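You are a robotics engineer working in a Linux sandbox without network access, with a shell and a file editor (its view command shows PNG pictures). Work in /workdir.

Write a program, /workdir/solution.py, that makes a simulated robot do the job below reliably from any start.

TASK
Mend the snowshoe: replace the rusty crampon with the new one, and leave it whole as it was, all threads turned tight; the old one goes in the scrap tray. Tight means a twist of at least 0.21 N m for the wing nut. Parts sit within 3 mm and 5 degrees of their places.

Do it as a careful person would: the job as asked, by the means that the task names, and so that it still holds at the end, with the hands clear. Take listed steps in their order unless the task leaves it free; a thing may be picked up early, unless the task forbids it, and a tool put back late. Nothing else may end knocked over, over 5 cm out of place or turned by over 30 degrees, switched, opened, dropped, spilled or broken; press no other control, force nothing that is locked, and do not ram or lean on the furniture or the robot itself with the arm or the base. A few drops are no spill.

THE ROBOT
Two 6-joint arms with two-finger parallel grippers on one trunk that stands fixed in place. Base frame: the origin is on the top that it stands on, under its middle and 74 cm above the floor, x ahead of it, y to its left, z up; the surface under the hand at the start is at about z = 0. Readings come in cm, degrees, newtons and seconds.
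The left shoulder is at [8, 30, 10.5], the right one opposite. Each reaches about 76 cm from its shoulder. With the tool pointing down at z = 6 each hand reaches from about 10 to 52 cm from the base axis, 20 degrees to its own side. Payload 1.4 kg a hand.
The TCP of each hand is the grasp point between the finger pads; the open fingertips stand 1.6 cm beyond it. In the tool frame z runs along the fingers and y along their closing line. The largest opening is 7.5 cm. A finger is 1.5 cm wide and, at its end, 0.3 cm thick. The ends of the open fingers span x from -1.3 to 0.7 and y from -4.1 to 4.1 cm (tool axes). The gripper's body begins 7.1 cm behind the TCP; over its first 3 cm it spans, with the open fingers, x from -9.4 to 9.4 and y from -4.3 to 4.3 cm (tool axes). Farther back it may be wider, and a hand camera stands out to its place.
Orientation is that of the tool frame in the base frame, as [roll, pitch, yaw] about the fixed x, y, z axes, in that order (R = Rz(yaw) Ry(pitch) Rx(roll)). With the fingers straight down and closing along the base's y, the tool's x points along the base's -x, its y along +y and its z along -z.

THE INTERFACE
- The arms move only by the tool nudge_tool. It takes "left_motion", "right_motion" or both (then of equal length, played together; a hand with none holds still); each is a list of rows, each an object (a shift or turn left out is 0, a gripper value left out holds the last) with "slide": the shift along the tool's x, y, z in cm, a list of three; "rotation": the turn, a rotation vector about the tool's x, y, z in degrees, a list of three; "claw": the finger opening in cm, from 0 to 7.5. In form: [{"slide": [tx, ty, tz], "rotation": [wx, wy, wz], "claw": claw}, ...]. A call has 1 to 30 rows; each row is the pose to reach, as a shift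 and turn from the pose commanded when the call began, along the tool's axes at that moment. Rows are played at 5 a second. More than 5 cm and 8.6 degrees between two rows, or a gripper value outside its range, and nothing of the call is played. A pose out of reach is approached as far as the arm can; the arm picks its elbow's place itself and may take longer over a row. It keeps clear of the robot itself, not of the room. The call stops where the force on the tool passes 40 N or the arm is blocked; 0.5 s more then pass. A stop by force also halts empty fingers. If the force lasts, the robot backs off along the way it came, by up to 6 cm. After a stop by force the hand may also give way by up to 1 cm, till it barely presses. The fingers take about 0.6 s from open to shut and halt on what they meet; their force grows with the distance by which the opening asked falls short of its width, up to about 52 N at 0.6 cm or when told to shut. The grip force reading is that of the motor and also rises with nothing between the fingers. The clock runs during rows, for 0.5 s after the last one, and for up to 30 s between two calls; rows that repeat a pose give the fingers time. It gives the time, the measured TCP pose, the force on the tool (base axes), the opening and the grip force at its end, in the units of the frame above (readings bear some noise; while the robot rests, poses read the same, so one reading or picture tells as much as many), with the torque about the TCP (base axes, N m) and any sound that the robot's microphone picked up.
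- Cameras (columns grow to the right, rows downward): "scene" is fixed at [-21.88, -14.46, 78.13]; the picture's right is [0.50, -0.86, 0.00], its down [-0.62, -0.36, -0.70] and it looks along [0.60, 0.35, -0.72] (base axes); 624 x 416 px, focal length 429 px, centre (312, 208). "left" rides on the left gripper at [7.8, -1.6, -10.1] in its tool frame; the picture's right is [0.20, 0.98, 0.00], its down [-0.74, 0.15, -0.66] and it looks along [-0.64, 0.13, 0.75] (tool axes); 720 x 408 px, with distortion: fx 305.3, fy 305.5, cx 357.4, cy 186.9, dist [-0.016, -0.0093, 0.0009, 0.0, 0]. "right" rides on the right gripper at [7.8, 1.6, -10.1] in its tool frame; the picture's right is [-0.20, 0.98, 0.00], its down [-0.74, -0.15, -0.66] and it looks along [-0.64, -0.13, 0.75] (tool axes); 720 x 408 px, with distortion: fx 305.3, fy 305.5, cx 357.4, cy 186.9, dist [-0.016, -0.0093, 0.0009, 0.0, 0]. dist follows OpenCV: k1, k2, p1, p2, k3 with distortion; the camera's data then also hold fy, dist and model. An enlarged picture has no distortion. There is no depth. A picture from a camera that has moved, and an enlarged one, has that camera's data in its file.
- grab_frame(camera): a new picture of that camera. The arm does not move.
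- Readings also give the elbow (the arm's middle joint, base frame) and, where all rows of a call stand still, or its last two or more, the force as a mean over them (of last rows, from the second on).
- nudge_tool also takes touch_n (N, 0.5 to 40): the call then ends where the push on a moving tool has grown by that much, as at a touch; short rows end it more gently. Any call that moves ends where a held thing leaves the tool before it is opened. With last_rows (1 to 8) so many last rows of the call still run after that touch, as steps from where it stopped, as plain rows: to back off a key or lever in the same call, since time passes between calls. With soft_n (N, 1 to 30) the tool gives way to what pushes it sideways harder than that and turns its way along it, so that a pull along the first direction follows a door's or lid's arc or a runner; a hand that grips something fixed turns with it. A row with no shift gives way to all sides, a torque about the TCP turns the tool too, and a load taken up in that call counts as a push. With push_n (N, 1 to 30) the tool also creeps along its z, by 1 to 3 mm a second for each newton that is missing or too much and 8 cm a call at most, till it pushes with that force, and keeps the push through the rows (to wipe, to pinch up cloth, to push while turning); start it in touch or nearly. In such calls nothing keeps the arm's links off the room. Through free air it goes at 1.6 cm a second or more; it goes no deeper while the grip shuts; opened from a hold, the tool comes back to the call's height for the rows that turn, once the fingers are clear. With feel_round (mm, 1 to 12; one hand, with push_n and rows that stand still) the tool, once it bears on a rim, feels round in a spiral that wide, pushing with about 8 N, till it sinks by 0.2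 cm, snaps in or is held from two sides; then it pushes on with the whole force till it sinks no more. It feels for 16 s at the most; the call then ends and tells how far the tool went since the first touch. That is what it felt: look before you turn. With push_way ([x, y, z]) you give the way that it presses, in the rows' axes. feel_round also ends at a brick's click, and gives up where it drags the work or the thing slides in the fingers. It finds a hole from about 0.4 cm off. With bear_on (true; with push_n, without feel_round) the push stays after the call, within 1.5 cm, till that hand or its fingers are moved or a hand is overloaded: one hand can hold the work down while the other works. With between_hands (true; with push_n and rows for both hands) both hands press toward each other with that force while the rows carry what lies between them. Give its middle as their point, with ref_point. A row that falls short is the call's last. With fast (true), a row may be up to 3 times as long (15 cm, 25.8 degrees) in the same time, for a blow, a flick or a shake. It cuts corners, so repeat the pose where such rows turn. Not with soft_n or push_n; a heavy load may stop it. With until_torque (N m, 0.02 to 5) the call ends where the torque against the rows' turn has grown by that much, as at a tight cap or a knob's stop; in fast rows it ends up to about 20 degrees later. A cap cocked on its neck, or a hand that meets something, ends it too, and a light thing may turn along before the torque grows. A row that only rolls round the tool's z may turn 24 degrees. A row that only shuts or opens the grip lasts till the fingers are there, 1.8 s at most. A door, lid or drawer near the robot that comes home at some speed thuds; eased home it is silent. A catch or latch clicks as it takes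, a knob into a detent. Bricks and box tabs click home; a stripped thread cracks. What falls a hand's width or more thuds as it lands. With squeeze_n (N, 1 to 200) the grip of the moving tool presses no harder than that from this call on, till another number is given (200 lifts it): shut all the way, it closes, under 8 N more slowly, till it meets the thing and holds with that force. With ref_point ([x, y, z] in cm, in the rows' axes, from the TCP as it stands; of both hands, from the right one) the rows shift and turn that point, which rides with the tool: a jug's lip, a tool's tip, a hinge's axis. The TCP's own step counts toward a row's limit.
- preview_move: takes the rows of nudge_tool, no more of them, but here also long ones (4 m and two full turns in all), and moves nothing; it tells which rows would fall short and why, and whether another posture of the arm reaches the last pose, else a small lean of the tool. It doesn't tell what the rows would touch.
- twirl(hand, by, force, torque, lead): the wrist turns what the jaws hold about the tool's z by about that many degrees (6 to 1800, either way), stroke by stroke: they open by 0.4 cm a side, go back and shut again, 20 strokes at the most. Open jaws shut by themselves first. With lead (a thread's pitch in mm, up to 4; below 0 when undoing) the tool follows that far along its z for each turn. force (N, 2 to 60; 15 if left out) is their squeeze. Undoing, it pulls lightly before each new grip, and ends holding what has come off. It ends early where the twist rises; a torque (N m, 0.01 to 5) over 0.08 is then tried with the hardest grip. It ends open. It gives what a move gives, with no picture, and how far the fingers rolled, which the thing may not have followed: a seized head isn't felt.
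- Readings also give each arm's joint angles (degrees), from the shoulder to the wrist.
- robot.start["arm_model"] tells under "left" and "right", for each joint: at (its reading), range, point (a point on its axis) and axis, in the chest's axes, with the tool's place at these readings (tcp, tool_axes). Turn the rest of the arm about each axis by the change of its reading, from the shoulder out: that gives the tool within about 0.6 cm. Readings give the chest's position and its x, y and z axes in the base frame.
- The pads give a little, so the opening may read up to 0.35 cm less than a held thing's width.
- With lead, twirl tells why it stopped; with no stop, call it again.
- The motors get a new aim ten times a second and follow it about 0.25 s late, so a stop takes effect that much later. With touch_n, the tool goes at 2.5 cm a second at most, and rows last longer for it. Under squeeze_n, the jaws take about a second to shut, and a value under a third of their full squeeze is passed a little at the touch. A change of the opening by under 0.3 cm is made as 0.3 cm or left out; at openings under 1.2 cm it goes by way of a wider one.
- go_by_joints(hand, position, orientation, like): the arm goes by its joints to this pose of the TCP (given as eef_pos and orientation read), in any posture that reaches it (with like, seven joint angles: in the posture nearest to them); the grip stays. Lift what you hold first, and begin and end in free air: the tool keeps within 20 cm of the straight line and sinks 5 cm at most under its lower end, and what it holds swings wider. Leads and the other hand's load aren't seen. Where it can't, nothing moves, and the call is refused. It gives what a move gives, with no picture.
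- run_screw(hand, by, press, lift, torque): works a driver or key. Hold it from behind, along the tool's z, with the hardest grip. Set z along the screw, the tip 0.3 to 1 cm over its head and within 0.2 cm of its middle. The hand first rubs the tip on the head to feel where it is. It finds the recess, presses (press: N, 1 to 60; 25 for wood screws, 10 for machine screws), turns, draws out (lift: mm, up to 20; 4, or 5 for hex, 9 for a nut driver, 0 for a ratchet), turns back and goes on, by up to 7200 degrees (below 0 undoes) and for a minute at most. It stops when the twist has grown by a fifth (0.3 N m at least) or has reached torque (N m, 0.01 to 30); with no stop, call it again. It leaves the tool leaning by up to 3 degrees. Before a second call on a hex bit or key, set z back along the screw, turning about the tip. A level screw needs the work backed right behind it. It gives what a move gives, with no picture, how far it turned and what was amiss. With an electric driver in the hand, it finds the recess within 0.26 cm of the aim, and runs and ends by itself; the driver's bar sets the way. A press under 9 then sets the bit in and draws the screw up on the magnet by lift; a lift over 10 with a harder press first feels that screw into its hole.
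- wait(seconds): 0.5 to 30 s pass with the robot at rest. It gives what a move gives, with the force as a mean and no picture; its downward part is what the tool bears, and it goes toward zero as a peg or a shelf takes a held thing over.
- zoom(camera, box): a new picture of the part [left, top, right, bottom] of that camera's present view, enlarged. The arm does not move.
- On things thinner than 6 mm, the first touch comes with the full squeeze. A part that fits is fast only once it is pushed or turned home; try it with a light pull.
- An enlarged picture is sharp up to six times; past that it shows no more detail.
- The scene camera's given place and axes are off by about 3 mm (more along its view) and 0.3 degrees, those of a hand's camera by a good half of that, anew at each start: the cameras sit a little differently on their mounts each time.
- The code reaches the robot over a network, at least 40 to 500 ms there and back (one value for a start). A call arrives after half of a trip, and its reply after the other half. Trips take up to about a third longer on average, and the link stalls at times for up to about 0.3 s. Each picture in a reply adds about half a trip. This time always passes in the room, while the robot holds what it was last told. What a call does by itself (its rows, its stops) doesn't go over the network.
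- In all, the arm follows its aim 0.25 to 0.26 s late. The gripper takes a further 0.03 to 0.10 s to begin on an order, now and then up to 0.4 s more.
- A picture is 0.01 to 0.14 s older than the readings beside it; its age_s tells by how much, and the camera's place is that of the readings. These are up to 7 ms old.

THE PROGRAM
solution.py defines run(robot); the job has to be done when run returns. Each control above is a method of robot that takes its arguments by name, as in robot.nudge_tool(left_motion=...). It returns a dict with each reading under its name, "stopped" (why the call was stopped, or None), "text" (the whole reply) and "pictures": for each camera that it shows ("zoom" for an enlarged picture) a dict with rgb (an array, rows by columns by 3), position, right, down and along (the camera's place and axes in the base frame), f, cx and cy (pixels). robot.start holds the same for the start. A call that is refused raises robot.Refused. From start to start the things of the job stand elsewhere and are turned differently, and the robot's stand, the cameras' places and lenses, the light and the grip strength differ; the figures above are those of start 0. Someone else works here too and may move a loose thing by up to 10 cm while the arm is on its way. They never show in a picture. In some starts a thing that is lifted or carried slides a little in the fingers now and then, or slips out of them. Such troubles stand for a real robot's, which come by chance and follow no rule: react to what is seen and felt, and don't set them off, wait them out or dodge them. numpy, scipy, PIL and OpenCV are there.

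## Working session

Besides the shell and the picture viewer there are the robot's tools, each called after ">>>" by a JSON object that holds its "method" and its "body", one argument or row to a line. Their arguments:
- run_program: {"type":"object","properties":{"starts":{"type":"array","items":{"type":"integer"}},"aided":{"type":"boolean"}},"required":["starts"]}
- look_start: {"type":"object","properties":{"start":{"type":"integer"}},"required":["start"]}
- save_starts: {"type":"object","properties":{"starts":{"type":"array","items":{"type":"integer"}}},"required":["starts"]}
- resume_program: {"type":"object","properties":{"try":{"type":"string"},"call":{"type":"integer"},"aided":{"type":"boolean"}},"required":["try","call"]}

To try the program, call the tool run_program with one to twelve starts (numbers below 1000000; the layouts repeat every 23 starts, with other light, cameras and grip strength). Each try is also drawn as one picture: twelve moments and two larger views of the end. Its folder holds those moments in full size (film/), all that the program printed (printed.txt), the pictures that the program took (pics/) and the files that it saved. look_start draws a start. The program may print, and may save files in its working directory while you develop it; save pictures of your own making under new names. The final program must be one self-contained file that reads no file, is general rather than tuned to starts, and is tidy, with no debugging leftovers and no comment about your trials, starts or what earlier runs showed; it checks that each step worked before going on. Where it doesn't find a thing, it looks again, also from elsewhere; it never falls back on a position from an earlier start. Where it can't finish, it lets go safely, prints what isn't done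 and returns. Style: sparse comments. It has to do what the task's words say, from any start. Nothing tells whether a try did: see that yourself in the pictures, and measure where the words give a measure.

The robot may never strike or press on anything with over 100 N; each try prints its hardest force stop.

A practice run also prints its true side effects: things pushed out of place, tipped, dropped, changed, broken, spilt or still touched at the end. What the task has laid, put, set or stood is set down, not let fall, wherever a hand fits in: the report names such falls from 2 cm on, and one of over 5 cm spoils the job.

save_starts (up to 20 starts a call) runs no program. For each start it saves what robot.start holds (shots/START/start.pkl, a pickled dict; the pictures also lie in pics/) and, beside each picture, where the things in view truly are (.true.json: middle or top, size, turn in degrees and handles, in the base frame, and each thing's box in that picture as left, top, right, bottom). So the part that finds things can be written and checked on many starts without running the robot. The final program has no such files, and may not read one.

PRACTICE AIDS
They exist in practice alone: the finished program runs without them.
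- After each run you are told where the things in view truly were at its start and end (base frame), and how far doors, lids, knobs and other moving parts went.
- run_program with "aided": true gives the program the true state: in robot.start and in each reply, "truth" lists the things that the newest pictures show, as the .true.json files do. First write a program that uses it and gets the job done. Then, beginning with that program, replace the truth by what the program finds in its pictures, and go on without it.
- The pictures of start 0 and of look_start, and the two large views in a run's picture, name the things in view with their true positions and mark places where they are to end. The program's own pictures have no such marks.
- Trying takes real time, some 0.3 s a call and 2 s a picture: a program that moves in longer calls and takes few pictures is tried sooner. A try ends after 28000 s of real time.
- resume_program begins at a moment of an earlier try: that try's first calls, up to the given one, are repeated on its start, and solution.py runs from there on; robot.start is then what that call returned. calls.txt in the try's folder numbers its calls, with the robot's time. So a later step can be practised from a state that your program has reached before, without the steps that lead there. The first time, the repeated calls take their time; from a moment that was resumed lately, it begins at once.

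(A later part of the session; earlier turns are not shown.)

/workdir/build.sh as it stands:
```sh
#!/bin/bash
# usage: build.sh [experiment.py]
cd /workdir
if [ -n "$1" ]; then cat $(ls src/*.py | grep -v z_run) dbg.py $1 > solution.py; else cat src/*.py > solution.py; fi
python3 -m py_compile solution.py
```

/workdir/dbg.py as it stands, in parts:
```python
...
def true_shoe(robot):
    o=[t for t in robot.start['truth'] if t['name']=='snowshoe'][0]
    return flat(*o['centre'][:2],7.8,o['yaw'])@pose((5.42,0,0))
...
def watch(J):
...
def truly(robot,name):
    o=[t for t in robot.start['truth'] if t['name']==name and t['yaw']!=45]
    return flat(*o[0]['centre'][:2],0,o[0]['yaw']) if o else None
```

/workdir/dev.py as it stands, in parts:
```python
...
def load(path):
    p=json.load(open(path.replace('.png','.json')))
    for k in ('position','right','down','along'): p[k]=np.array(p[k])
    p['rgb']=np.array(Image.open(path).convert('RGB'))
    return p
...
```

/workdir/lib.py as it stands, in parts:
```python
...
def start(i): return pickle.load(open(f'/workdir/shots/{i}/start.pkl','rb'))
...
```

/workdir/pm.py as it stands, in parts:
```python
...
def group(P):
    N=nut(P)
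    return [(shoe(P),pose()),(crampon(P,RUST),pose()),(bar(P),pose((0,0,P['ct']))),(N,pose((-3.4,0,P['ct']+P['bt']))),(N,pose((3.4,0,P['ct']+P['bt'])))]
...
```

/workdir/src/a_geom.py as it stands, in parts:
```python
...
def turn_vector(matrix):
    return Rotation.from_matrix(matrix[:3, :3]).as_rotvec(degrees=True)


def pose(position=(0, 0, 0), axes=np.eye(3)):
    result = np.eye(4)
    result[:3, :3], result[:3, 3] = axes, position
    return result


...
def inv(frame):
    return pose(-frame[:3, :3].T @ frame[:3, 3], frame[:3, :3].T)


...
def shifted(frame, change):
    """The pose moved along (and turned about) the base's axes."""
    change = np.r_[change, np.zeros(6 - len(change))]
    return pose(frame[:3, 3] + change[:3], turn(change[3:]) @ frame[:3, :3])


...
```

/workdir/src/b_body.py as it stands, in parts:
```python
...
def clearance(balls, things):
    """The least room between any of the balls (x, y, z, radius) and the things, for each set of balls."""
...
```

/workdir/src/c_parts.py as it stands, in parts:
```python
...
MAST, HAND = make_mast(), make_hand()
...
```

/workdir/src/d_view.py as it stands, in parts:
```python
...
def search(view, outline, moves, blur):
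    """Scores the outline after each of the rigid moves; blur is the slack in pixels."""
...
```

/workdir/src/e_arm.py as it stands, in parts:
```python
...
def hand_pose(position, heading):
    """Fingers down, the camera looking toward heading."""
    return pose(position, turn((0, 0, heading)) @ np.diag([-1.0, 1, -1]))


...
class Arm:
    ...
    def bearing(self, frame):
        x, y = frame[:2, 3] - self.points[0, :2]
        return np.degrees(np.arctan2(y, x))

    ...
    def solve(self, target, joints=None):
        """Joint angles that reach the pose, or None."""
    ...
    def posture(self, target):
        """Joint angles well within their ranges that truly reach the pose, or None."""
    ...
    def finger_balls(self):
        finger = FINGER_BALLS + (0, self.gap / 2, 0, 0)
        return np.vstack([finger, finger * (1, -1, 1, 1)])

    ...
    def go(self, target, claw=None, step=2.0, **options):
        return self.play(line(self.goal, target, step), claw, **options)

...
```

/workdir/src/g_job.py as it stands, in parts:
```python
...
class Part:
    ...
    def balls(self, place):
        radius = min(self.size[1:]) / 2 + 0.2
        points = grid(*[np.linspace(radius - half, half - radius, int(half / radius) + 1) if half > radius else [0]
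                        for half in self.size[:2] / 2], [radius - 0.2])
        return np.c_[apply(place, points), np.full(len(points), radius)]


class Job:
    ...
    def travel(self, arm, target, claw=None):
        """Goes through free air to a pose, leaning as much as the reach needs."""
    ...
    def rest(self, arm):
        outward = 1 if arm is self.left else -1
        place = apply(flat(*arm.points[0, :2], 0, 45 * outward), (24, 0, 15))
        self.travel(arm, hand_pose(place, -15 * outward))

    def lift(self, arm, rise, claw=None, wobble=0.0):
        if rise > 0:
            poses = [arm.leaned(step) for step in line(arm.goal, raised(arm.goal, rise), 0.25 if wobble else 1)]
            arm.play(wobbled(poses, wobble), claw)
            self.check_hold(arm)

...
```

>>> {"method": "run_program", "body": {
  "starts": [0,2,7,10,15,19,20,22],
  "aided": true
}}

```text
start 0: the program ran to its end; ended at 375 s after 228 calls; force stops 0; side effects: sn crampon old is still touched; picture: runs/017_start0/film.png
truly, at the start (base frame, cm): crampon middle [21.0, -9.7, 1.1], turned -108.0 degrees; clamp bar middle [30.7, 11.7, 9.3], turned -135.0 degrees; wing nut middle [33.2, 14.1, 9.9], turned -135.0 degrees; wing nut middle [28.3, 9.3, 9.9], turned -135.0 degrees; rusty crampon middle [30.8, 11.7, 8.9], turned -135.0 degrees; scrap top [63.9, 35.7, 0.4], turned -122.0 degrees; snowshoe middle [34.6, 15.4, 6.0], turned -135.0 degrees; scrap tray middle [63.9, 35.7, 1.6], turned -122.0 degrees; leaflet middle [56.2, -0.8, 13.3], turned -131.0 degrees; leaflet middle [73.3, -23.8, 13.3], turned 45.0 degrees
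truly, at the end (base frame, cm): crampon middle [21.0, -9.7, 1.1], turned -108.0 degrees; clamp bar middle [44.2, 25.3, 8.4], turned -134.0 degrees; wing nut middle [34.8, 20.1, 8.5], turned 177.0 degrees; wing nut middle [38.8, 15.9, 8.5], turned 172.0 degrees; rusty crampon middle [64.1, 35.9, 5.9], turned -97.0 degrees; scrap top [63.9, 35.7, 0.4], turned -122.0 degrees; scrap tray middle [63.9, 35.7, 1.6], turned -122.0 degrees; snowshoe middle [34.1, 15.2, 6.0], turned -135.0 degrees; leaflet middle [56.2, -0.8, 13.3], turned -131.0 degrees
UNFINISHED the scrap tray is not where it was

start 2: the program ran to its end; ended at 1121 s after 546 calls; force stops 0; side effects: none; picture: runs/017_start2/film.png
truly, at the start (base frame, cm): crampon middle [42.1, -17.7, 1.1], turned 178.0 degrees; clamp bar middle [33.5, 10.0, 9.3], turned -90.0 degrees; wing nut middle [33.5, 13.4, 9.9], turned -90.0 degrees; wing nut middle [33.5, 6.6, 9.9], turned -90.0 degrees; rusty crampon middle [33.5, 10.0, 8.9], turned -90.0 degrees; scrap top [34.9, 53.4, 0.4], turned -109.0 degrees; snowshoe middle [33.5, 15.4, 6.0], turned -90.0 degrees; leaflet middle [61.6, 26.5, 13.3], turned -92.0 degrees; scrap tray middle [34.9, 53.4, 1.6], turned -109.0 degrees
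truly, at the end (base frame, cm): crampon middle [33.6, 9.9, 8.9], turned -88.0 degrees; clamp bar middle [33.5, 10.0, 9.3], turned -89.0 degrees; wing nut middle [33.6, 6.6, 9.9], turned 135.0 degrees; wing nut middle [33.5, 13.4, 9.9], turned 149.0 degrees; rusty crampon middle [34.6, 52.5, 1.5], turned 71.0 degrees; scrap top [34.9, 53.4, 0.4], turned -109.0 degrees; scrap tray middle [34.9, 53.4, 1.6], turned -109.0 degrees; snowshoe middle [33.5, 15.4, 6.0], turned -89.0 degrees; leaflet middle [61.6, 26.5, 13.3], turned -92.0 degrees

start 7: the program ran to its end; ended at 1098 s after 512 calls; force stops 0; side effects: none; picture: runs/017_start7/film.png
truly, at the start (base frame, cm): crampon middle [21.0, -13.9, 1.1], turned 168.0 degrees; clamp bar middle [30.7, 11.7, 9.3], turned -135.0 degrees; wing nut middle [33.2, 14.1, 9.9], turned -135.0 degrees; wing nut middle [28.3, 9.3, 9.9], turned -135.0 degrees; rusty crampon middle [30.8, 11.7, 8.9], turned -135.0 degrees; scrap top [60.7, 43.4, 0.4], turned -169.0 degrees; snowshoe middle [34.6, 15.4, 6.0], turned -135.0 degrees; scrap tray middle [60.7, 43.4, 1.6], turned -169.0 degrees; leaflet middle [55.4, 0.9, 13.3], turned -147.0 degrees; leaflet middle [73.3, -23.8, 13.3], turned 45.0 degrees; long tube middle [71.1, -53.5, 8.3], turned 45.0 degrees
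truly, at the end (base frame, cm): crampon middle [30.4, 11.4, 8.9], turned -134.0 degrees; clamp bar middle [30.4, 11.4, 9.3], turned -134.0 degrees; wing nut middle [28.2, 8.9, 9.9], turned 139.0 degrees; wing nut middle [32.9, 13.8, 9.9], turned 147.0 degrees; rusty crampon middle [61.6, 43.3, 1.5], turned -3.0 degrees; snowshoe middle [34.3, 15.2, 6.0], turned -134.0 degrees; scrap tray middle [60.7, 43.4, 1.6], turned -169.0 degrees

start 10: the program ran to its end; ended at 443 s after 247 calls; force stops 0; side effects: none; picture: runs/017_start10/film.png
truly, at the start (base frame, cm): crampon middle [9.4, -13.3, 1.1], turned 131.0 degrees; clamp bar middle [23.7, 4.6, 9.3], turned -135.0 degrees; wing nut middle [26.1, 7.0, 9.9], turned -135.0 degrees; wing nut middle [21.3, 2.2, 9.9], turned -135.0 degrees; rusty crampon middle [23.7, 4.6, 8.9], turned -135.0 degrees; scrap top [58.8, 28.4, 0.4], turned -142.0 degrees; scrap tray middle [58.8, 28.4, 1.6], turned -142.0 degrees; snowshoe middle [27.5, 8.4, 6.0], turned -135.0 degrees; leaflet middle [50.5, -7.2, 13.3], turned -137.0 degrees; leaflet middle [66.2, -30.9, 13.3], turned 45.0 degrees; long tube middle [64.1, -60.5, 8.3], turned 45.0 degrees
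truly, at the end (base frame, cm): crampon middle [9.4, -13.3, 1.1], turned 131.0 degrees; clamp bar middle [37.2, 18.4, 8.4], turned -135.0 degrees; wing nut middle [27.9, 13.3, 8.5], turned 158.0 degrees; wing nut middle [31.9, 9.1, 8.5], turned 156.0 degrees; rusty crampon middle [59.1, 28.2, 1.5], turned -117.0 degrees; scrap top [58.8, 28.4, 0.4], turned -142.0 degrees; snowshoe middle [27.2, 8.2, 6.0], turned -135.0 degrees; leaflet middle [50.5, -7.2, 13.3], turned -137.0 degrees
UNFINISHED the fingers missed the new crampon

start 15: the program ran to its end; ended at 1103 s after 521 calls; force stops 0; side effects: none; picture: runs/017_start15/film.png
truly, at the start (base frame, cm): crampon middle [8.9, -4.8, 1.1], turned -127.0 degrees; clamp bar middle [30.7, 11.7, 9.3], turned -135.0 degrees; wing nut middle [33.2, 14.1, 9.9], turned -135.0 degrees; wing nut middle [28.3, 9.3, 9.9], turned -135.0 degrees; rusty crampon middle [30.8, 11.7, 8.9], turned -135.0 degrees; scrap top [62.5, 40.3, 0.4], turned -125.0 degrees; snowshoe middle [34.6, 15.4, 6.0], turned -135.0 degrees; scrap tray middle [62.5, 40.3, 1.6], turned -125.0 degrees; leaflet middle [56.3, -1.1, 13.3], turned -149.0 degrees; leaflet middle [73.3, -23.8, 13.3], turned 45.0 degrees
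truly, at the end (base frame, cm): crampon middle [30.4, 11.5, 8.9], turned -135.0 degrees; clamp bar middle [30.4, 11.5, 9.3], turned -134.0 degrees; wing nut middle [28.1, 8.9, 9.9], turned 140.0 degrees; wing nut middle [32.8, 13.8, 9.9], turned 149.0 degrees; rusty crampon middle [63.4, 40.1, 1.5], turned -102.0 degrees; scrap top [62.5, 40.3, 0.4], turned -125.0 degrees; snowshoe middle [34.3, 15.2, 6.0], turned -134.0 degrees; scrap tray middle [62.5, 40.3, 1.6], turned -125.0 degrees

start 19: the program ran to its end; ended at 539 s after 249 calls; force stops 0; side effects: sn shoe is still touched; sn crampon is still touched; picture: runs/017_start19/film.png
truly, at the start (base frame, cm): crampon middle [14.9, 4.5, 1.1], turned -167.0 degrees; clamp bar middle [30.7, 18.7, 9.3], turned -135.0 degrees; wing nut middle [33.2, 21.2, 9.9], turned -135.0 degrees; wing nut middle [28.3, 16.3, 9.9], turned -135.0 degrees; rusty crampon middle [30.8, 18.7, 8.9], turned -135.0 degrees; snowshoe middle [34.6, 22.5, 6.0], turned -135.0 degrees; leaflet middle [44.3, -3.6, 13.3], turned -125.0 degrees; scrap tray middle [62.0, 44.3, 1.6], turned -165.0 degrees; long tube middle [71.1, -46.4, 8.3], turned 45.0 degrees; leaflet middle [73.3, -16.7, 13.3], turned 45.0 degrees
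truly, at the end (base frame, cm): crampon middle [15.0, 3.6, 1.1], turned -167.0 degrees; clamp bar middle [44.2, 31.9, 8.4], turned -135.0 degrees; wing nut middle [35.2, 26.7, 8.5], turned -170.0 degrees; rusty crampon middle [63.5, 44.5, 1.5], turned -2.0 degrees; scrap tray middle [62.1, 44.3, 1.6], turned -165.0 degrees; snowshoe middle [34.2, 22.1, 6.0], turned -135.0 degrees; leaflet middle [44.3, -3.6, 13.3], turned -125.0 degrees
UNFINISHED the fingers missed the new crampon

start 20: the program ran to its end; ended at 446 s after 259 calls; force stops 0; side effects: none; picture: runs/017_start20/film.png
truly, at the start (base frame, cm): crampon middle [22.6, -21.5, 1.1], turned 127.0 degrees; clamp bar middle [23.7, 4.6, 9.3], turned -135.0 degrees; wing nut middle [26.1, 7.0, 9.9], turned -135.0 degrees; wing nut middle [21.3, 2.2, 9.9], turned -135.0 degrees; rusty crampon middle [23.7, 4.6, 8.9], turned -135.0 degrees; scrap top [44.2, 37.9, 0.4], turned -141.0 degrees; scrap tray middle [44.2, 37.9, 1.6], turned -141.0 degrees; snowshoe middle [27.5, 8.4, 6.0], turned -135.0 degrees; leaflet middle [66.2, -30.9, 13.3], turned 45.0 degrees; leaflet middle [51.1, -5.0, 13.3], turned -146.0 degrees; long tube middle [64.1, -60.5, 8.3], turned 45.0 degrees
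truly, at the end (base frame, cm): crampon middle [7.9, -13.9, 1.1], turned 137.0 degrees; clamp bar middle [37.2, 18.5, 8.4], turned -135.0 degrees; rusty crampon middle [44.4, 37.9, 1.5], turned 38.0 degrees; scrap top [44.2, 37.9, 0.4], turned -141.0 degrees; snowshoe middle [27.3, 8.3, 6.0], turned -135.0 degrees; long tube middle [64.1, -60.5, 8.3], turned 45.0 degrees; leaflet middle [51.1, -5.0, 13.3], turned -146.0 degrees
UNFINISHED the fingers missed the new crampon

start 22: the program ran to its end; ended at 507 s after 257 calls; force stops 0; side effects: none; picture: runs/017_start22/film.png
truly, at the start (base frame, cm): crampon middle [31.2, -13.9, 1.1], turned -19.0 degrees; clamp bar middle [33.5, 10.0, 9.3], turned -90.0 degrees; wing nut middle [33.5, 13.4, 9.9], turned -90.0 degrees; wing nut middle [33.5, 6.6, 9.9], turned -90.0 degrees; rusty crampon middle [33.5, 10.0, 8.9], turned -90.0 degrees; scrap top [30.2, 51.9, 0.4], turned -108.0 degrees; snowshoe middle [33.5, 15.4, 6.0], turned -90.0 degrees; leaflet middle [59.1, 27.2, 13.3], turned -88.0 degrees; scrap tray middle [30.2, 51.9, 1.6], turned -108.0 degrees
truly, at the end (base frame, cm): crampon middle [27.2, -17.6, 1.1], turned -19.0 degrees; clamp bar middle [33.4, 27.2, 8.4], turned -89.0 degrees; wing nut middle [30.7, 17.1, 8.5], turned 171.0 degrees; wing nut middle [36.3, 17.3, 8.5], turned -5.0 degrees; rusty crampon middle [29.6, 49.9, 1.5], turned 72.0 degrees; scrap top [30.2, 51.9, 0.4], turned -108.0 degrees; scrap tray middle [30.2, 51.9, 1.6], turned -108.0 degrees; snowshoe middle [33.5, 13.2, 6.0], turned -90.0 degrees; leaflet middle [59.1, 27.2, 13.3], turned -88.0 degrees
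UNFINISHED the new crampon is not where it was
```

```bash
cd /workdir; grep -a -n 'tighten' runs/017_start2/log.txt; awk '/tighten/{c++} c==1' runs/017_start2/log.txt | grep -a -A1 'twist\|on stud' | grep -a -v '^--\|shut\|twist' | cut -c1-230 | grep -a 'on stud\|torque\|T=' | awk '{ if ($0 ~ /on stud/) print; else if ($0 ~ /gap=2/) print }' | head -50
```

```text
592: 340 tighten wing nut 3.4
803: 466 tighten wing nut -3.4
 342  on stud 0.95 [   3.42    0.05    1.38    0.09   -0.32 -115.9 ]
 345   . l 28 at [ 3.42 -0.03  4.01] -50 lag [ 0.   -0.05  0.25 -0.28 -0.11  0.61] t=701.2 F=[1.8, -0.2, 2.0] T=[0.02, 0.27, 0.03] gap=2.88 g=53.5 roll=-92.4  
 348  on stud 0.91 [ 3.44  0.03  1.34 -0.52 -0.15 40.44]
 351   . l 25 at [3.36 0.04 3.88] -50 lag [ 0.02 -0.08  0.27 -0.26  0.03  0.25] t=712.9 F=[5.8, -5.4, 5.2] T=[0.17, 0.42, 0.07] gap=2.88 g=52.8 roll=-92.9  
 354  on stud 0.94 [   3.44    0.03    1.3    -0.01   -0.48 -140.27]
 357   . l 25 at [3.37 0.03 3.91] -50 lag [ 0.01 -0.06  0.28 -0.34  0.06  0.64] t=725.1 F=[3.2, -4.9, 4.9] T=[-0.01, 0.15, 0.09] gap=2.88 g=52.5 roll=-92.6  
 360  on stud 0.91 [ 3.44  0.03  1.25 -0.38  0.05 40.08]
 363   . l 25 at [3.36 0.04 3.79] -50 lag [ 0.03 -0.02  0.26 -0.34  0.12  0.49] t=737.3 F=[0.9, -0.8, 1.4] T=[0.01, 0.17, 0.08] gap=2.88 g=53.0 roll=-92.8  
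 366  on stud 0.93 [   3.45    0.03    1.2    -0.19   -0.57 -140.46]
 369   . l 24 at [3.34 0.08 3.81] -50 lag [ 0.01 -0.12  0.04 -0.49  0.11  0.24] t=748.8 F=[5.5, -5.0, 4.7] T=[0.32, 0.45, 0.08] gap=2.88 g=53.1 roll=-93.1  
 372  on stud 0.87 [ 3.44  0.04  1.13 -0.31  0.08 39.15]
 375   . l 24 at [3.35 0.02 3.8 ] -50 lag [-0.04 -0.07  0.07 -0.14  0.13  0.45] t=761.1 F=[3.9, -3.8, 3.4] T=[0.08, 0.29, 0.07] gap=2.88 g=52.3 roll=-92.6  
 378  on stud 0.88 [   3.45    0.04    1.1    -0.15   -0.55 -138.24]
 381   . l 25 at [3.34 0.1  3.73] -50 lag [ 0.07 -0.04  0.06  0.05  0.23  1.17] t=773.2 F=[3.1, -2.5, 2.2] T=[-0.16, 0.0, 0.06] gap=2.88 g=53.0 roll=-92.6  
 384  on stud 0.92 [ 3.41  0.    1.07 -0.39  0.06 40.74]
 387   . l 25 at [3.35 0.07 3.73] -50 lag [-0.05 -0.03  0.06  0.02  0.31  0.54] t=786.1 F=[4.3, -5.1, 4.7] T=[0.26, 0.37, 0.11] gap=2.88 g=53.1 roll=-93.2  
 390  on stud 0.93 [   3.39    0.01    1.      0.19   -0.44 -139.6 ]
 393   . l 25 at [3.38 0.02 3.67] -50 lag [-0.01 -0.06  0.07 -0.14  0.18  0.31] t=799.5 F=[4.1, -4.3, 3.3] T=[0.33, 0.48, 0.11] gap=2.88 g=52.7 roll=-93.2  
 396  on stud 0.89 [ 3.38  0.01  1.07 -0.25 -0.11 39.46]
 399   . l 24 at [3.23 0.06 3.69] -49 lag [-0.05  0.12  0.05  0.3   0.43  1.06] t=812.6 F=[1.7, -3.0, 1.8] T=[0.03, -0.03, 0.07] gap=2.88 g=53.3 roll=-92.4  
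 402  on stud 0.92 [   3.33   -0.03    1.03    0.4    -0.14 -138.98]
 405   . l 25 at [3.2  0.19 3.7 ] -50 lag [0.06 0.16 0.08 0.43 0.12 0.61] t=825.3 F=[4.7, -4.7, 3.5] T=[0.12, 0.35, 0.1] gap=2.88 g=53.3 roll=-93.1  
 408  on stud 0.95 [ 3.35 -0.03  0.92 -0.16 -0.19 40.44]
 411   . l 25 at [3.1  0.02 3.61] -38 lag [0. 0. 0. 0. 0. 0.] t=839.3 F=[-0.3, 0.8, -0.8] T=[0.28, 0.31, -0.04] gap=2.88 g=53.3 roll=-81.4 stopped in row 25 (left hand): the torque grew by the amount asked; the commanded pose is n
 414  on stud 0.83 [   3.32   -0.03    0.99    0.42   -0.02 -127.82]
 417   . l 26 at [ 3.66 -0.14  3.58] 138 lag [0. 0. 0. 0. 0. 0.] t=847.6 F=[3.9, -2.1, 1.9] T=[0.21, 0.2, -0.21] gap=2.88 g=53.4 roll=81.9 stopped in row 3 (left hand): the torque grew by the amount asked; the commanded pose is no
 420  on stud 0.91 [   3.38    0.08    0.96    0.04   -0.44 -133.04]
 424   . l 25 at [3.46 0.01 4.24] 134 lag [0. 0. 0. 0. 0. 0.] t=859.2 F=[4.0, -2.9, 3.0] T=[0.21, 0.05, -0.22] gap=2.88 g=52.8 roll=77.3 stopped in row 3 (left hand): the torque grew by the amount asked; the commanded pose is now 
 427  on stud 0.96 [   3.39    0.03    0.86    0.03   -0.42 -136.82]
 430   . l 25 at [3.42 0.01 3.55] 131 lag [0. 0. 0. 0. 0. 0.] t=866.1 F=[4.4, -1.6, 2.0] T=[0.0, -0.04, -0.1] gap=2.88 g=52.9 roll=74.5 stopped in row 3 (left hand): the torque grew by the amount asked; the commanded pose is now t
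 433  on stud 0.91 [   3.39   -0.02    0.75    0.15   -0.29 -136.86]
 436   . l 25 at [ 3.44 -0.04  3.27] 131 lag [0. 0. 0. 0. 0. 0.] t=872.6 F=[2.4, -1.3, 0.9] T=[-0.02, -0.07, -0.05] gap=2.91 g=53.0 roll=74.4 stopped in row 3 (left hand): the torque grew by the amount asked; the commanded pose is
```

```bash
cd /workdir; for s in 10 19 20; do echo == $s; tail -17 runs/017_start$s/log.txt | cut -c1-220; done
```

```text
== 10
 237    route 22 2.2
 238    . l 21 at [22.42  2.42  0.83] 85 lag [ 0.13  0.25 -0.11 -0.01 -0.56 -0.64] t=435.0 F=[-0.9, 8.4, -4.1] T=[0.0, 0.01, -0.08] gap=6.97 g=0.0 roll=36.7  
 239    learn 0.97 [-0.16  0.1  -0.34 -0.72 -1.09  0.  ] left [0. 0. 0.]
 239   on table new crampon [  9.45 -13.17   0.     0.     0.   131.23] (0.9668239449886417, 0.6571229848096851)
 240   . l 21 at [22.4   2.41 -2.29] 86 lag [0. 0. 0. 0. 0. 0.] t=437.2 F=[-0.4, 6.2, -1.7] T=[-0.05, 0.02, -0.05] gap=6.97 g=0.0 roll=37.0 it fell short ["left hand out of reach, approached as far as the arm can: row 2 
 241    learn 0.96 [-0.08  0.04 -0.06 -0.4  -0.87  0.  ] left [0. 0. 0.]
 241   on table new crampon [  9.54 -13.2    0.     0.     0.   131.31] (0.9554038193237588, 0.6131651224125408)
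 242   . l 20 at [22.44  2.42 -2.35] 86 lag [0. 0. 0. 0. 0. 0.] t=438.6 F=[-0.6, 3.9, -0.1] T=[0.01, 0.03, -0.06] gap=6.97 g=0.1 roll=37.0 it fell short ["left hand out of reach, approached as far as the arm can: row 1 (
 243    learn 0.94 [-0.07  0.02 -0.06 -0.24 -0.73  0.  ] left [0. 0. 0.]
 243   on table new crampon [  9.53 -13.23   0.     0.     0.   131.16] (0.9396312662380583, 0.6063131777639735)
 244   . l 21 at [22.45  2.48 -2.38] 86 lag [0. 0. 0. 0. 0. 0.] t=439.8 F=[-0.1, 0.2, 1.4] T=[0.02, 0.0, -0.02] gap=6.97 g=0.1 roll=37.0 it fell short ["left hand out of reach, approached as far as the arm can: row 1 (ro
 244   shut new crampon
 245    . l 1 at [22.48  2.43 -2.46] 86 lag [-0.06  0.01 -0.08  0.14 -0.02  0.21] t=441.0 F=[0.4, 2.7, -0.1] T=[-0.02, 0.03, -0.01] gap=0.0 g=41.9 roll=37.3  
 246    . l 1 at [22.48  2.46 -2.56] 86 lag [-0.03 -0.01 -0.2   0.56 -0.05  0.23] t=442.3 F=[-0.3, 1.7, -1.4] T=[-0.03, 0.04, 0.01] gap=7.04 g=0.0 roll=37.3  
 246    !! shut Lost('the fingers missed the new crampon')
 246   !! take_from_table Lost('the fingers missed the new crampon')
 246  !! fetch Lost('the fingers missed the new crampon')
== 19
 239    on table new crampon [  16.31    4.73    0.     -0.     -0.   -172.19] (0.9140975531899017, 0.5429348053121362)
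 240    . r 21 at [20.26 -0.42 -2.86] 143 lag [-0.14 -0.08 -0.25 -0.17  0.12 -0.09] t=510.5 F=[-0.2, -0.8, -1.0] T=[0.05, 0.04, 0.02] gap=7.0 g=0.1 roll=59.7  
 241    . r 20 at [20.16 -0.29 -2.64] 143 lag [ 0.02 -0.1  -0.02 -0.2   0.31 -0.09] t=515.4 F=[-0.7, -1.1, -0.2] T=[0.04, 0.01, -0.01] gap=7.0 g=0.1 roll=59.5  
 242     learn 0.77 [ 0.02 -0.01  0.07  0.06  0.19 -0.  ] left [0. 0. 0.]
 242    on table new crampon [  16.36    4.51    0.     -0.     -0.   -172.36] (0.7743497664764798, 0.4927856274440013)
 243    . r 20 at [20.06 -0.19 -3.56] 143 lag [ 0.11  0.12  0.34  0.43 -0.36  0.21] t=521.1 F=[-0.7, -2.7, 0.0] T=[-0.02, 0.03, 0.0] gap=7.0 g=0.1 roll=59.5  
 244    . r 20 at [20.25 -0.28 -3.9 ] 143 lag [-0.09  0.05  0.01  0.08  0.1   0.02] t=526.0 F=[0.9, 2.1, 1.7] T=[0.04, -0.02, -0.02] gap=7.0 g=0.0 roll=59.7  
 245     learn 0.78 [ 0.01  0.01  0.05 -0.21  0.15  0.  ] left [0. 0. 0.]
 245    on table new crampon [  16.27    4.49    0.     -0.     -0.   -172.35] (0.7753400447145036, 0.4978633055345302)
 246    . r 15 at [20.52 -0.67 -4.9 ] 143 lag [-0.46  0.15  1.22  1.13  1.04  0.66] t=530.7 F=[-1.3, -1.4, 4.7] T=[0.24, -0.15, 0.0] gap=7.0 g=0.0 roll=59.2  
 246    shut new crampon right
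 247     . r 1 at [20.19 -0.45 -5.44] 143 lag [-0.08  0.22  0.66  0.89  0.09  0.26] t=532.2 F=[0.3, 0.4, 1.4] T=[-0.02, 0.11, 0.02] gap=0.0 g=41.4 roll=59.4  
 248     . r 1 at [21.2   0.11 -5.44] 143 lag [-0.4  -0.87  0.69 -1.83  0.73  0.28] t=538.0 F=[0.4, -1.4, 3.6] T=[0.21, -0.13, -0.06] gap=4.15 g=0.1 roll=59.4  
 248     !! shut Lost('the fingers missed the new crampon')
 248    !! take_from_table Lost('the fingers missed the new crampon')
 248   !! relay Lost('the fingers missed the new crampon')
 248  !! fetch Lost('the fingers missed the new crampon')
== 20
 249    learn 0.85 [-0.1   0.09 -0.52 -0.57 -0.64 -0.  ] left [0. 0. 0.]
 249   on table new crampon [  7.86 -13.8    0.     0.     0.   136.43] (0.8454338865611896, 0.6093852736470057)
 250   . l 21 at [24.08  1.77 -2.8 ] 92 lag [ 0.05  0.07 -0.21  0.17  0.26  0.15] t=431.4 F=[0.5, 3.3, -0.4] T=[-0.01, -0.03, -0.01] gap=6.97 g=0.1 roll=42.2  
 251   . l 20 at [24.14  1.76 -2.85] 91 lag [-0.    0.03 -0.26  0.18  0.12  0.04] t=435.9 F=[-1.0, -1.3, -0.5] T=[-0.02, 0.02, -0.01] gap=6.97 g=0.2 roll=42.2  
 252   . l 20 at [24.17  1.76 -2.42] 91 lag [-0.02  0.01  0.17 -0.09 -0.03 -0.17] t=440.5 F=[-0.1, 3.8, -1.2] T=[0.0, 0.02, -0.03] gap=6.97 g=0.0 roll=42.1  
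 253    learn 0.91 [-0.05  0.02 -0.1  -0.27 -0.56 -0.  ] left [0. 0. 0.]
 253   on table new crampon [  7.82 -13.83   0.     0.     0.   136.37] (0.9082489232127074, 0.5896964847861149)
 254   . l 20 at [24.33  1.96 -2.9 ] 91 lag [0. 0. 0. 0. 0. 0.] t=441.6 F=[0.6, -2.7, 0.2] T=[0.01, -0.01, 0.02] gap=6.97 g=0.1 roll=42.1 it fell short ["left hand out of reach, approached as far as the arm can: row 1 (r
 255    learn 0.92 [-0.04  0.01 -0.03 -0.12 -0.48 -0.  ] left [0. 0. 0.]
 255   on table new crampon [  7.83 -13.85   0.     0.     0.   136.36] (0.9180516970614294, 0.5996910916423676)
 256   . l 19 at [24.33  1.96 -2.91] 91 lag [0. 0. 0. 0. 0. 0.] t=442.9 F=[0.6, -3.0, 0.8] T=[0.02, 0.03, -0.02] gap=6.97 g=0.1 roll=42.1 it fell short ["left hand out of reach, approached as far as the arm can: row 2 (r
 256   shut new crampon
 257    . l 1 at [24.31  1.89 -2.88] 91 lag [-0.04  0.07  0.03  0.27  0.    0.21] t=444.3 F=[0.1, -2.9, 0.5] T=[0.02, 0.01, 0.01] gap=0.0 g=44.5 roll=42.3  
 258    . l 1 at [24.32  1.88 -2.89] 91 lag [-0.05  0.07  0.02  0.27  0.    0.21] t=445.5 F=[-0.2, -2.0, 0.7] T=[0.04, 0.01, 0.02] gap=6.97 g=0.0 roll=42.4  
 258    !! shut Lost('the fingers missed the new crampon')
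 258   !! take_from_table Lost('the fingers missed the new crampon')
 258  !! fetch Lost('the fingers missed the new crampon')
```

```bash
cd /workdir; for s in 10 20; do grep -a -m1 -o '\["left hand out of reach.*' runs/017_start$s/log.txt; done; grep -a 'out of reach' runs/017_start19/log.txt | cut -c1-600 | head -3; grep -a -o 'stopped in row.*' runs/017_start2/log.txt | head -3;  grep -a -n 'relay\|take_from_table' runs/017_start19/log.txt; tail -32 runs/017_start19/log.txt | head -16 | cut -c1-220; echo; tail -12 runs/017_start0/log.txt | cut -c1-220
```

```text
["left hand out of reach, approached as far as the arm can: row 2 (row 2: the arm would meet the robot's body; short by 0.4 cm and 0.0 degrees)"]
["left hand out of reach, approached as far as the arm can: row 1 (row 1: the arm would meet the robot's body; short by 0.6 cm and 0.0 degrees)"]
stopped in row 25 (left hand): the torque grew by the amount asked; the commanded pose is now the measured one 
stopped in row 3 (left hand): the torque grew by the amount asked; the commanded pose is now the measured one 
stopped in row 3 (left hand): the torque grew by the amount asked; the commanded pose is now the measured one 
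416: 236  relay new crampon
417: 236   take_from_table new crampon right
436: 248    !! take_from_table Lost('the fingers missed the new crampon')
437: 248   !! relay Lost('the fingers missed the new crampon')
 231   . l 23 at [-41.     4.7    0.17] 122 lag [-0.39 -0.13 -1.1  -0.68  1.92  0.04] t=473.6 F=[4.9, 1.4, 0.4] T=[0.01, 0.02, -0.02] gap=5.34 g=52.7 roll=-19.4  
 232   . l 20 at [-41.4    4.86   0.89] 121 lag [-0.01  0.04 -0.37  0.11  0.18 -0.11] t=478.6 F=[7.3, 1.6, 0.0] T=[-0.01, 0.0, -0.02] gap=5.34 g=52.8 roll=-19.8  
 233   . l 20 at [-41.31   4.89   2.14] 122 lag [-0.06 -0.04  0.89  0.03 -0.52  0.06] t=483.5 F=[-6.8, -0.5, -3.6] T=[-0.01, -0.01, 0.02] gap=5.34 g=52.8 roll=-19.6  
 234   . l 24 at [-41.85   5.13  -2.37] 121 lag [ 0.48  0.18  1.4   0.59 -1.89 -0.05] t=489.2 F=[-2.0, -0.8, 0.9] T=[-0.02, 0.21, -0.01] gap=5.34 g=53.1 roll=-19.8  
 234   release rusty crampon
 235    . l 1 at [-41.95   5.15  -2.37] 121 lag [ 0.08  0.06  0.01  0.03 -0.21  0.06] t=490.5 F=[-0.7, -1.0, 1.8] T=[0.0, 0.08, -0.01] gap=6.32 g=0.1 roll=-19.8  
 235   lift 5
 236    . l 5 at [-42.01   5.12   1.26] 121 lag [ 0.1   0.1  -1.38 -0.4   0.97  0.13] t=492.6 F=[-9.2, -1.8, -4.5] T=[0.02, -0.07, 0.01] gap=6.32 g=0.1 roll=-19.8  
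 236 fetch new crampon
 236  relay new crampon
 236   take_from_table new crampon right
 236    travel right 7.0
 236     route 40 3.1
 238     . r 39 at [21.12 -0.86  1.22] 148 lag [ 0.3  -0.15  0.28  0.13 -0.4   0.1 ] t=504.0 F=[-1.8, -4.4, -1.1] T=[-0.01, -0.03, 0.09] gap=7.0 g=0.1 roll=56.1  
 239     learn 0.91 [-0.52 -0.14 -0.72  0.96 -3.62  0.  ] left [0. 0. 0.]
 239    on table new crampon [  16.31    4.73    0.     -0.     -0.   -172.19] (0.9140975531899017, 0.5429348053121362)

 223 scrap rusty crampon
 223  travel
 223   route 18 0.2
 224   . l 17 at [-40.18   5.68   1.68] 39 lag [-0.77  0.07 -0.47 -0.55  1.51  0.51] t=371.5 F=[3.5, 0.2, -0.1] T=[-0.06, 0.08, 0.04] gap=5.35 g=51.7 roll=-97.3  
 225   learn 0.72 [ 0.37 -1.05  0.15  6.28  2.21  0.  ] left [0. 0. 0.]
 225  on table scrap tray [  65.38   35.51    0.     -0.     -0.   -123.13] 
 225  in hand 0.88 [-0.15  0.02 -0.12  0.85  0.14  0.39] -> [-40.48   5.92   0.23  18.04  11.37  37.  ]
 225  travel
 225   route 3 1.9
 226   . l 2 at [-41.15   6.64  -0.33] 38 lag [-0.81  0.27 -0.51 -0.31  1.3   0.72] t=374.8 F=[-11.9, -0.7, -4.8] T=[0.01, -0.03, 0.03] gap=5.35 g=52.4 roll=-97.8  
 227   !! see_on_table Lost('the scrap tray is not where it was')
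 227  !! scrap Lost('the scrap tray is not where it was')
```

View /workdir/runs/017_start19/film.png

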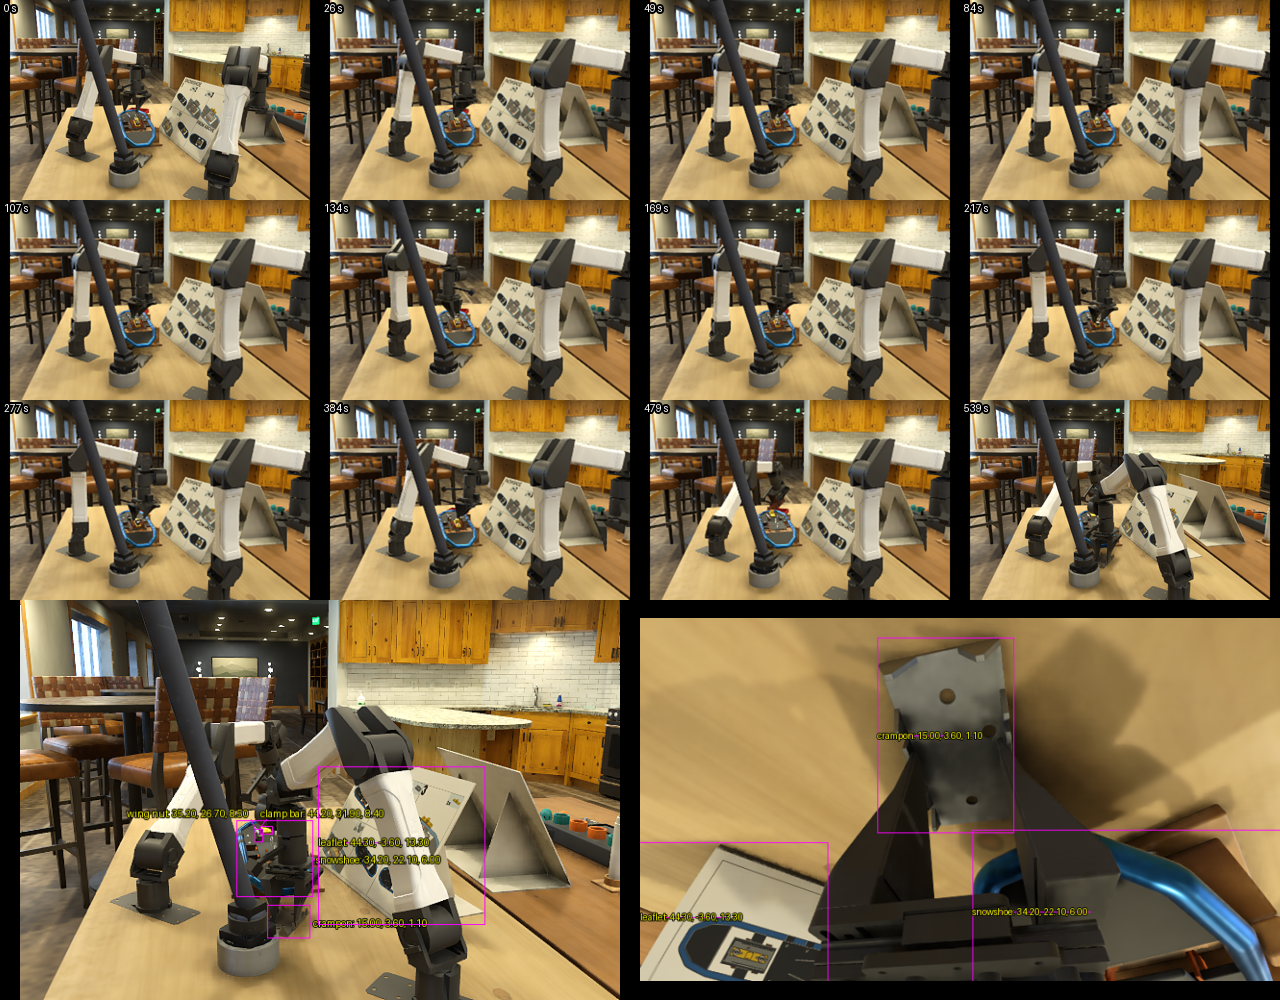

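```bash
cd /workdir; cat > e14.py <<'E'
import re
def run(robot):
    J=Job(robot); L=J.left; S=J.shoe=true_shoe(robot); watch(J)
    J.tray.place,J.new.place,J.leaflet.place=(truly(robot,n) for n in ('scrap tray','crampon','leaflet'))
    J.right.go(shifted(J.right.goal,(-9,-9,0))); J.rest(J.right); J.lift(L,2)
    out=[]; first=True
    for A,hs in ((L,(-170,-130,-90,-50,-10,30)),(J.right,(-30,10,50,90,130,170))):
      for h in hs:
        J.travel(A,hand_pose((19,-4 if A is L else -6,10),h),7)
        for z in (1.8,6,10):
          for ang in ((-50,0,45) if A is L else (-50,0)):
            d=np.array([np.cos(np.radians(ang)),np.sin(np.radians(ang)),0])
            rs=np.linspace(19,4.5,30)
            poses=[hand_pose(d*r+(0,0,z),h) for r in rs]
            rows=[dict(slide=(inv(A.command)@p)[:3,3].tolist(),rotation=turn_vector(inv(A.command)@p).tolist()) for p in poses]
            r=robot.preview_move(**{A.side+'_motion':rows})
            if first: print(r.keys(),r['text'][:900]); first=False
            out.append((A.side,h,z,ang,r['text']))
      J.rest(A)
    pickle.dump(out,open('prev.pkl','wb'))
E
./build.sh e14.py
```

```text
(no output)
```

>>> {"method": "run_program", "body": {
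  "starts": [1],
  "aided": true
}}

```text
start 1: the program crashed; ended at 35 s after 85 calls; force stops 0; side effects: none; picture: runs/018_start1/film.png
truly, at the start (base frame, cm): crampon middle [29.9, -4.0, 1.1], turned -19.0 degrees; clamp bar middle [33.5, 20.0, 9.3], turned -90.0 degrees; wing nut middle [33.5, 23.4, 9.9], turned -90.0 degrees; wing nut middle [33.5, 16.6, 9.9], turned -90.0 degrees; rusty crampon middle [33.5, 20.0, 8.9], turned -90.0 degrees; snowshoe middle [33.5, 25.4, 6.0], turned -90.0 degrees; leaflet middle [56.8, 26.6, 13.3], turned -80.0 degrees; scrap tray middle [22.5, 60.8, 1.6], turned -112.0 degrees
truly, at the end (base frame, cm): crampon middle [29.9, -4.0, 1.1], turned -19.0 degrees; clamp bar middle [33.5, 20.0, 9.3], turned -90.0 degrees; wing nut middle [33.5, 23.4, 9.9], turned -90.0 degrees; wing nut middle [33.5, 16.6, 9.9], turned -90.0 degrees; rusty crampon middle [33.5, 20.0, 8.9], turned -90.0 degrees; scrap top [22.5, 60.8, 0.4], turned -112.0 degrees; scrap tray middle [22.5, 60.8, 1.6], turned -112.0 degrees; snowshoe middle [33.5, 25.4, 6.0], turned -90.0 degrees; leaflet middle [56.8, 26.6, 13.3], turned -80.0 degrees
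dict_keys(['stopped', 'text', 'left hand would fall short', 'truth', 'pictures']) left hand would fall short: row 1, 2, 3, 4, 5, 6, 7, 8, 9, 10, 16, 17, 18, 19, 20, 21, 22, 23, 24, 25, 26, 27, 28, 29, 30 (row 1: the arm would meet the robot's body; short by 1.5 cm and 0.0 degrees; no clear posture reaches the last pose from here)
Traceback (most recent call last):
  File "solution.py", line 1378, in run
    J.travel(A,hand_pose((19,-4 if A is L else -6,10),h),7)
    ~~~~~~~~^^^^^^^^^^^^^^^^^^^^^^^^^^^^^^^^^^^^^^^^^^^^^^^
  File "solution.py", line 1329, in g
    try: r=f(*a,**k)
           ~^^^^^^^^
  File "solution.py", line 993, in travel
    raise Unfinished(f'a place is out of reach of the {arm.side} arm')
<run_path>.Unfinished: a place is out of reach of the right arm
```

```bash
cd /workdir; cat > e14.py <<'E'
import re
def run(robot):
    J=Job(robot); L=J.left; S=J.shoe=true_shoe(robot); watch(J)
    J.tray.place,J.new.place,J.leaflet.place=(truly(robot,n) for n in ('scrap tray','crampon','leaflet'))
    J.right.go(shifted(J.right.goal,(-9,-9,0))); J.rest(J.right); J.lift(L,2)
    out=[]; first=True
    for A,hs in ((L,(-170,-130,-90,-50,-10,30)),(J.right,(-30,10,50,90,130,165))):
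      for h in hs:
        try: J.travel(A,hand_pose((19,-4 if A is L else -8,10),h),7)
        except Unfinished: continue
        for z in (1.8,7):
          for y in (8,2,-4,-10,-14,-18):
            poses=[hand_pose((x,y,z),h) for x in np.linspace(20,5.5,30)]
            rows=[dict(slide=(inv(A.command)@p)[:3,3].tolist(),rotation=turn_vector(inv(A.command)@p).tolist()) for p in poses]
            r=robot.preview_move(**{A.side+'_motion':rows})
            out.append((A.side,h,z,y,r['text']))
        pickle.dump(out,open('prev.pkl','wb'))
      J.rest(A)
E
./build.sh e14.py
```

```text
(no output)
```

>>> {"method": "run_program", "body": {
  "starts": [1],
  "aided": true
}}

```text
start 1: the program ran to its end; ended at 44 s after 122 calls; force stops 0; side effects: none; picture: runs/019_start1/film.png
truly, at the start (base frame, cm): crampon middle [29.9, -4.0, 1.1], turned -19.0 degrees; clamp bar middle [33.5, 20.0, 9.3], turned -90.0 degrees; wing nut middle [33.5, 23.4, 9.9], turned -90.0 degrees; wing nut middle [33.5, 16.6, 9.9], turned -90.0 degrees; rusty crampon middle [33.5, 20.0, 8.9], turned -90.0 degrees; snowshoe middle [33.5, 25.4, 6.0], turned -90.0 degrees; leaflet middle [56.8, 26.6, 13.3], turned -80.0 degrees; scrap tray middle [22.5, 60.8, 1.6], turned -112.0 degrees
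truly, at the end (base frame, cm): crampon middle [29.9, -4.0, 1.1], turned -19.0 degrees; clamp bar middle [33.5, 20.0, 9.3], turned -90.0 degrees; wing nut middle [33.5, 23.4, 9.9], turned -90.0 degrees; wing nut middle [33.5, 16.6, 9.9], turned -90.0 degrees; rusty crampon middle [33.5, 20.0, 8.9], turned -90.0 degrees; scrap top [22.5, 60.8, 0.4], turned -112.0 degrees; scrap tray middle [22.5, 60.8, 1.6], turned -112.0 degrees; snowshoe middle [33.5, 25.4, 6.0], turned -90.0 degrees; leaflet middle [56.8, 26.6, 13.3], turned -80.0 degrees
```

```bash
cd /workdir; cat > t13.py <<'E'
from lib import *
import re
out=pickle.load(open('runs/019_start1/prev.pkl','rb'))
class R: pass
r=R(); r.start=start(1); J=Job(r)
last=None
for side,h,z,y,t in out:
    m=re.search(r'short: rows? ([\d, ]+)',t); bad=[int(k) for k in re.findall(r'\d+',m.group(1))] if m else []
    A=getattr(J,side); s=''; first=''
    for k,x in enumerate(np.linspace(20,5.5,30)):
        q=A.posture(hand_pose((x,y,z),h))
        s+=('#' if q is not None else 'x') if k+1 in bad else '.'
        if k+1 in bad and k>0 and k not in bad and q is not None and 'body' in t: first+=f' {x}:{clearance(A.balls(q,A.finger_balls()),[(MAST,pose())]):.1f}'
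    if z<2 and y<8: print(side[0],f'{h:4d} {z} {y:3d}',s,first,(re.search(r'row \d+: ([^;]*)',t) or [0,''])[1][-14:])
E
python3 t13.py
```

```text
l -170 1.8   2 ................##############  12.0:-0.5 e robot's body
l -170 1.8  -4 ..............################  13.0:0.6 e robot's body
l -170 1.8 -10 ..............................  
l -170 1.8 -14 ............##################  14.0:6.3 e robot's body
l -170 1.8 -18 .....#########################   the other arm
l -130 1.8   2 ..............################  13.0:0.3 e robot's body
l -130 1.8  -4 .....................#########  9.5:-1.3 e robot's body
l -130 1.8 -10 ..............................  
l -130 1.8 -14 ...................###########  10.5:4.4 e robot's body
l -130 1.8 -18 xxxxxxxxxxxxxxxxxxxxxxxxxxxxxx   the shoulder)
l  -90 1.8   2 ....................##########  10.0:-1.4 e robot's body
l  -90 1.8  -4 .......................#######  8.5:-0.6 e robot's body
l  -90 1.8 -10 ..............................  
l  -90 1.8 -14 ............##################  14.0:7.5 e robot's body
l  -90 1.8 -18 xxxxxxxxxxxxxxxxxxxxxxxxxxxxxx   the shoulder)
l  -50 1.8   2 ......................########  9.0:-0.6 e robot's body
l  -50 1.8  -4 .......................#######  8.5:-1.4 e robot's body
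l  -50 1.8 -10 ..............................  
l  -50 1.8 -14 ...................###########  10.5:3.8 e robot's body
l  -50 1.8 -18 xxxxxxxxxxxxxxxxxxxxxxxxxxxxxx   the shoulder)
l  -10 1.8   2 ...................###########  10.5:-1.0 e robot's body
l  -10 1.8  -4 ..............................  
l  -10 1.8 -10 ..............................  
l  -10 1.8 -14 .....................#########  9.5:5.9 e robot's body
l  -10 1.8 -18 xxxx.............#############   the shoulder)
l   30 1.8   2 .............................x  e robot's body
l   30 1.8  -4 ........................###xxx  8.0:-0.4 e robot's body
l   30 1.8 -10 ..............................  
l   30 1.8 -14 ..............................  
l   30 1.8 -18 .......................xxxxxxx  e robot's body
r  -30 1.8   2 .........................xxxxx  e robot's body
r  -30 1.8  -4 .........................#xxxx  7.5:-3.7 e robot's body
r  -30 1.8 -10 ..............................  
r  -30 1.8 -14 ......................######xx  9.0:3.8 e robot's body
r  -30 1.8 -18 ..............##############xx  13.0:8.5 e robot's body
r   10 1.8   2 ....................###xxxxxxx  10.0:-1.9 e robot's body
r   10 1.8  -4 ...........................xxx  e robot's body
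r   10 1.8 -10 ..............................  
r   10 1.8 -14 ........................###xxx  8.0:5.3 e robot's body
r   10 1.8 -18 ....................########xx  10.0:9.8 e robot's body
r   50 1.8   2 ...........................xxx  e robot's body
r   50 1.8  -4 ......................###xxxxx  9.0:-0.9 e robot's body
r   50 1.8 -10 ..............................  
r   50 1.8 -14 ..............................  
r   50 1.8 -18 ......######################xx  17.0:12.8 e robot's body
```

```bash
cd /workdir; sed -i 's/if z<2 and y<8/if z>2 and y<-9/' t13.py; python3 t13.py; python3 -c "
import pickle
s=pickle.load(open('/workdir/shots/1/start.pkl','rb')); print([k for k in s]); print(s['arm_model'].keys(), s['arm_model']['left'].keys())"
```

```text
l -170 7 -10 ..............................  
l -170 7 -14 ..............................  
l -170 7 -18 xxxxxxxxxxxxxxxxxxxxxxxxxxxxxx   the shoulder)
l -130 7 -10 ..............................  
l -130 7 -14 ..............................  
l -130 7 -18 xxxxxxxxxxxxxxxxxxxxxxxxxxxxxx   the shoulder)
l  -90 7 -10 ..............................  
l  -90 7 -14 xxxxxxxxxxxxxxxxxxxx.xxxxxxxxx   the shoulder)
l  -90 7 -18 xxxxxxxxxxxxxxxxxxxxxxxxxxxxxx   the shoulder)
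l  -50 7 -10 ..............................  
l  -50 7 -14 xxxxxxxxxxxxx.................   the shoulder)
l  -50 7 -18 xxxxxxxxxxxxxxxxxxxxxxxxxxxxxx   the shoulder)
l  -10 7 -10 ..............................  
l  -10 7 -14 ..............................  
l  -10 7 -18 xxxxxxxxxxxxxxxxxxxxxxxxxxxxxx   the shoulder)
l   30 7 -10 ..............................  
l   30 7 -14 ..............................  
l   30 7 -18 xx.....................xxxxxxx   the shoulder)
r  -30 7 -10 ..............................  
r  -30 7 -14 ..............................  
r  -30 7 -18 ................############xx  12.0:10.0 e robot's body
r   10 7 -10 ..............................  
r   10 7 -14 ..............................  
r   10 7 -18 ....................######xxxx  10.0:10.6 e robot's body
r   50 7 -10 ..............................  
r   50 7 -14 ..............................  
r   50 7 -18 ..........................#xxx  7.0:8.1 e robot's body
['stopped', 'text', 'clock', 'left_eef_pos', 'left_orientation', 'left_contact_force', 'left_ft_torque', 'left_finger_gap', 'left_gripper_force', 'left_joint angles', 'left_elbow', 'right_eef_pos', 'right_orientation', 'right_contact_force', 'right_ft_torque', 'right_finger_gap', 'right_gripper_force', 'right_joint angles', 'right_elbow', 'chest position', 'chest axes', 'pictures', 'arm_model']
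dict_keys(['left', 'right']) dict_keys(['at', 'range', 'point', 'axis', 'slides', 'tcp', 'tool_axes'])
```

```bash
cd /workdir; python3 - <<'E'
from lib import *
class R: pass
r=R(); r.start=start(10); J=Job(r); A=J.right
print(A.limits.T)
for h in (-49,0,50,90,131,155,180):
    H=hand_pose((9.4,-13.3,1.76),h); print(h,A.bearing(H),A.solve(H))
for x in (10,20,30): 
    H=hand_pose((x,-13.3,1.76),131); print(A.solve(H))
E
```

```text
[[-148.  -88.    2.  -88.    2. -118.]
 [ 173.  118.  175.   88.  178.  118.]]
-49 78.52521650339304 [ 64.88 -24.32 148.43  55.9   90.   113.88]
0 78.52521650339304 [ 65.   -14.5  142.3   52.21  90.    65.  ]
50 78.52521650339304 [ 72.78  -8.24 137.46  50.78  90.    22.78]
90 78.52521650339304 [ -99.14 -112.01  128.29  163.73   90.    170.86]
131 78.52521650339304 [ -91.44 -111.78  131.22  160.56   90.    137.56]
155 78.52521650339304 [ -88.13 -111.32  134.29  157.03   90.    116.87]
180 78.52521650339304 [ -86.52 -110.38  137.96  152.43   90.     93.48]
[ -93.16 -111.79  131.15  160.64   90.    135.84]
[ 61.01  -3.91 133.65  50.26  90.   290.01]
[ 43.51   9.32 119.7   50.98  90.   272.51]
```

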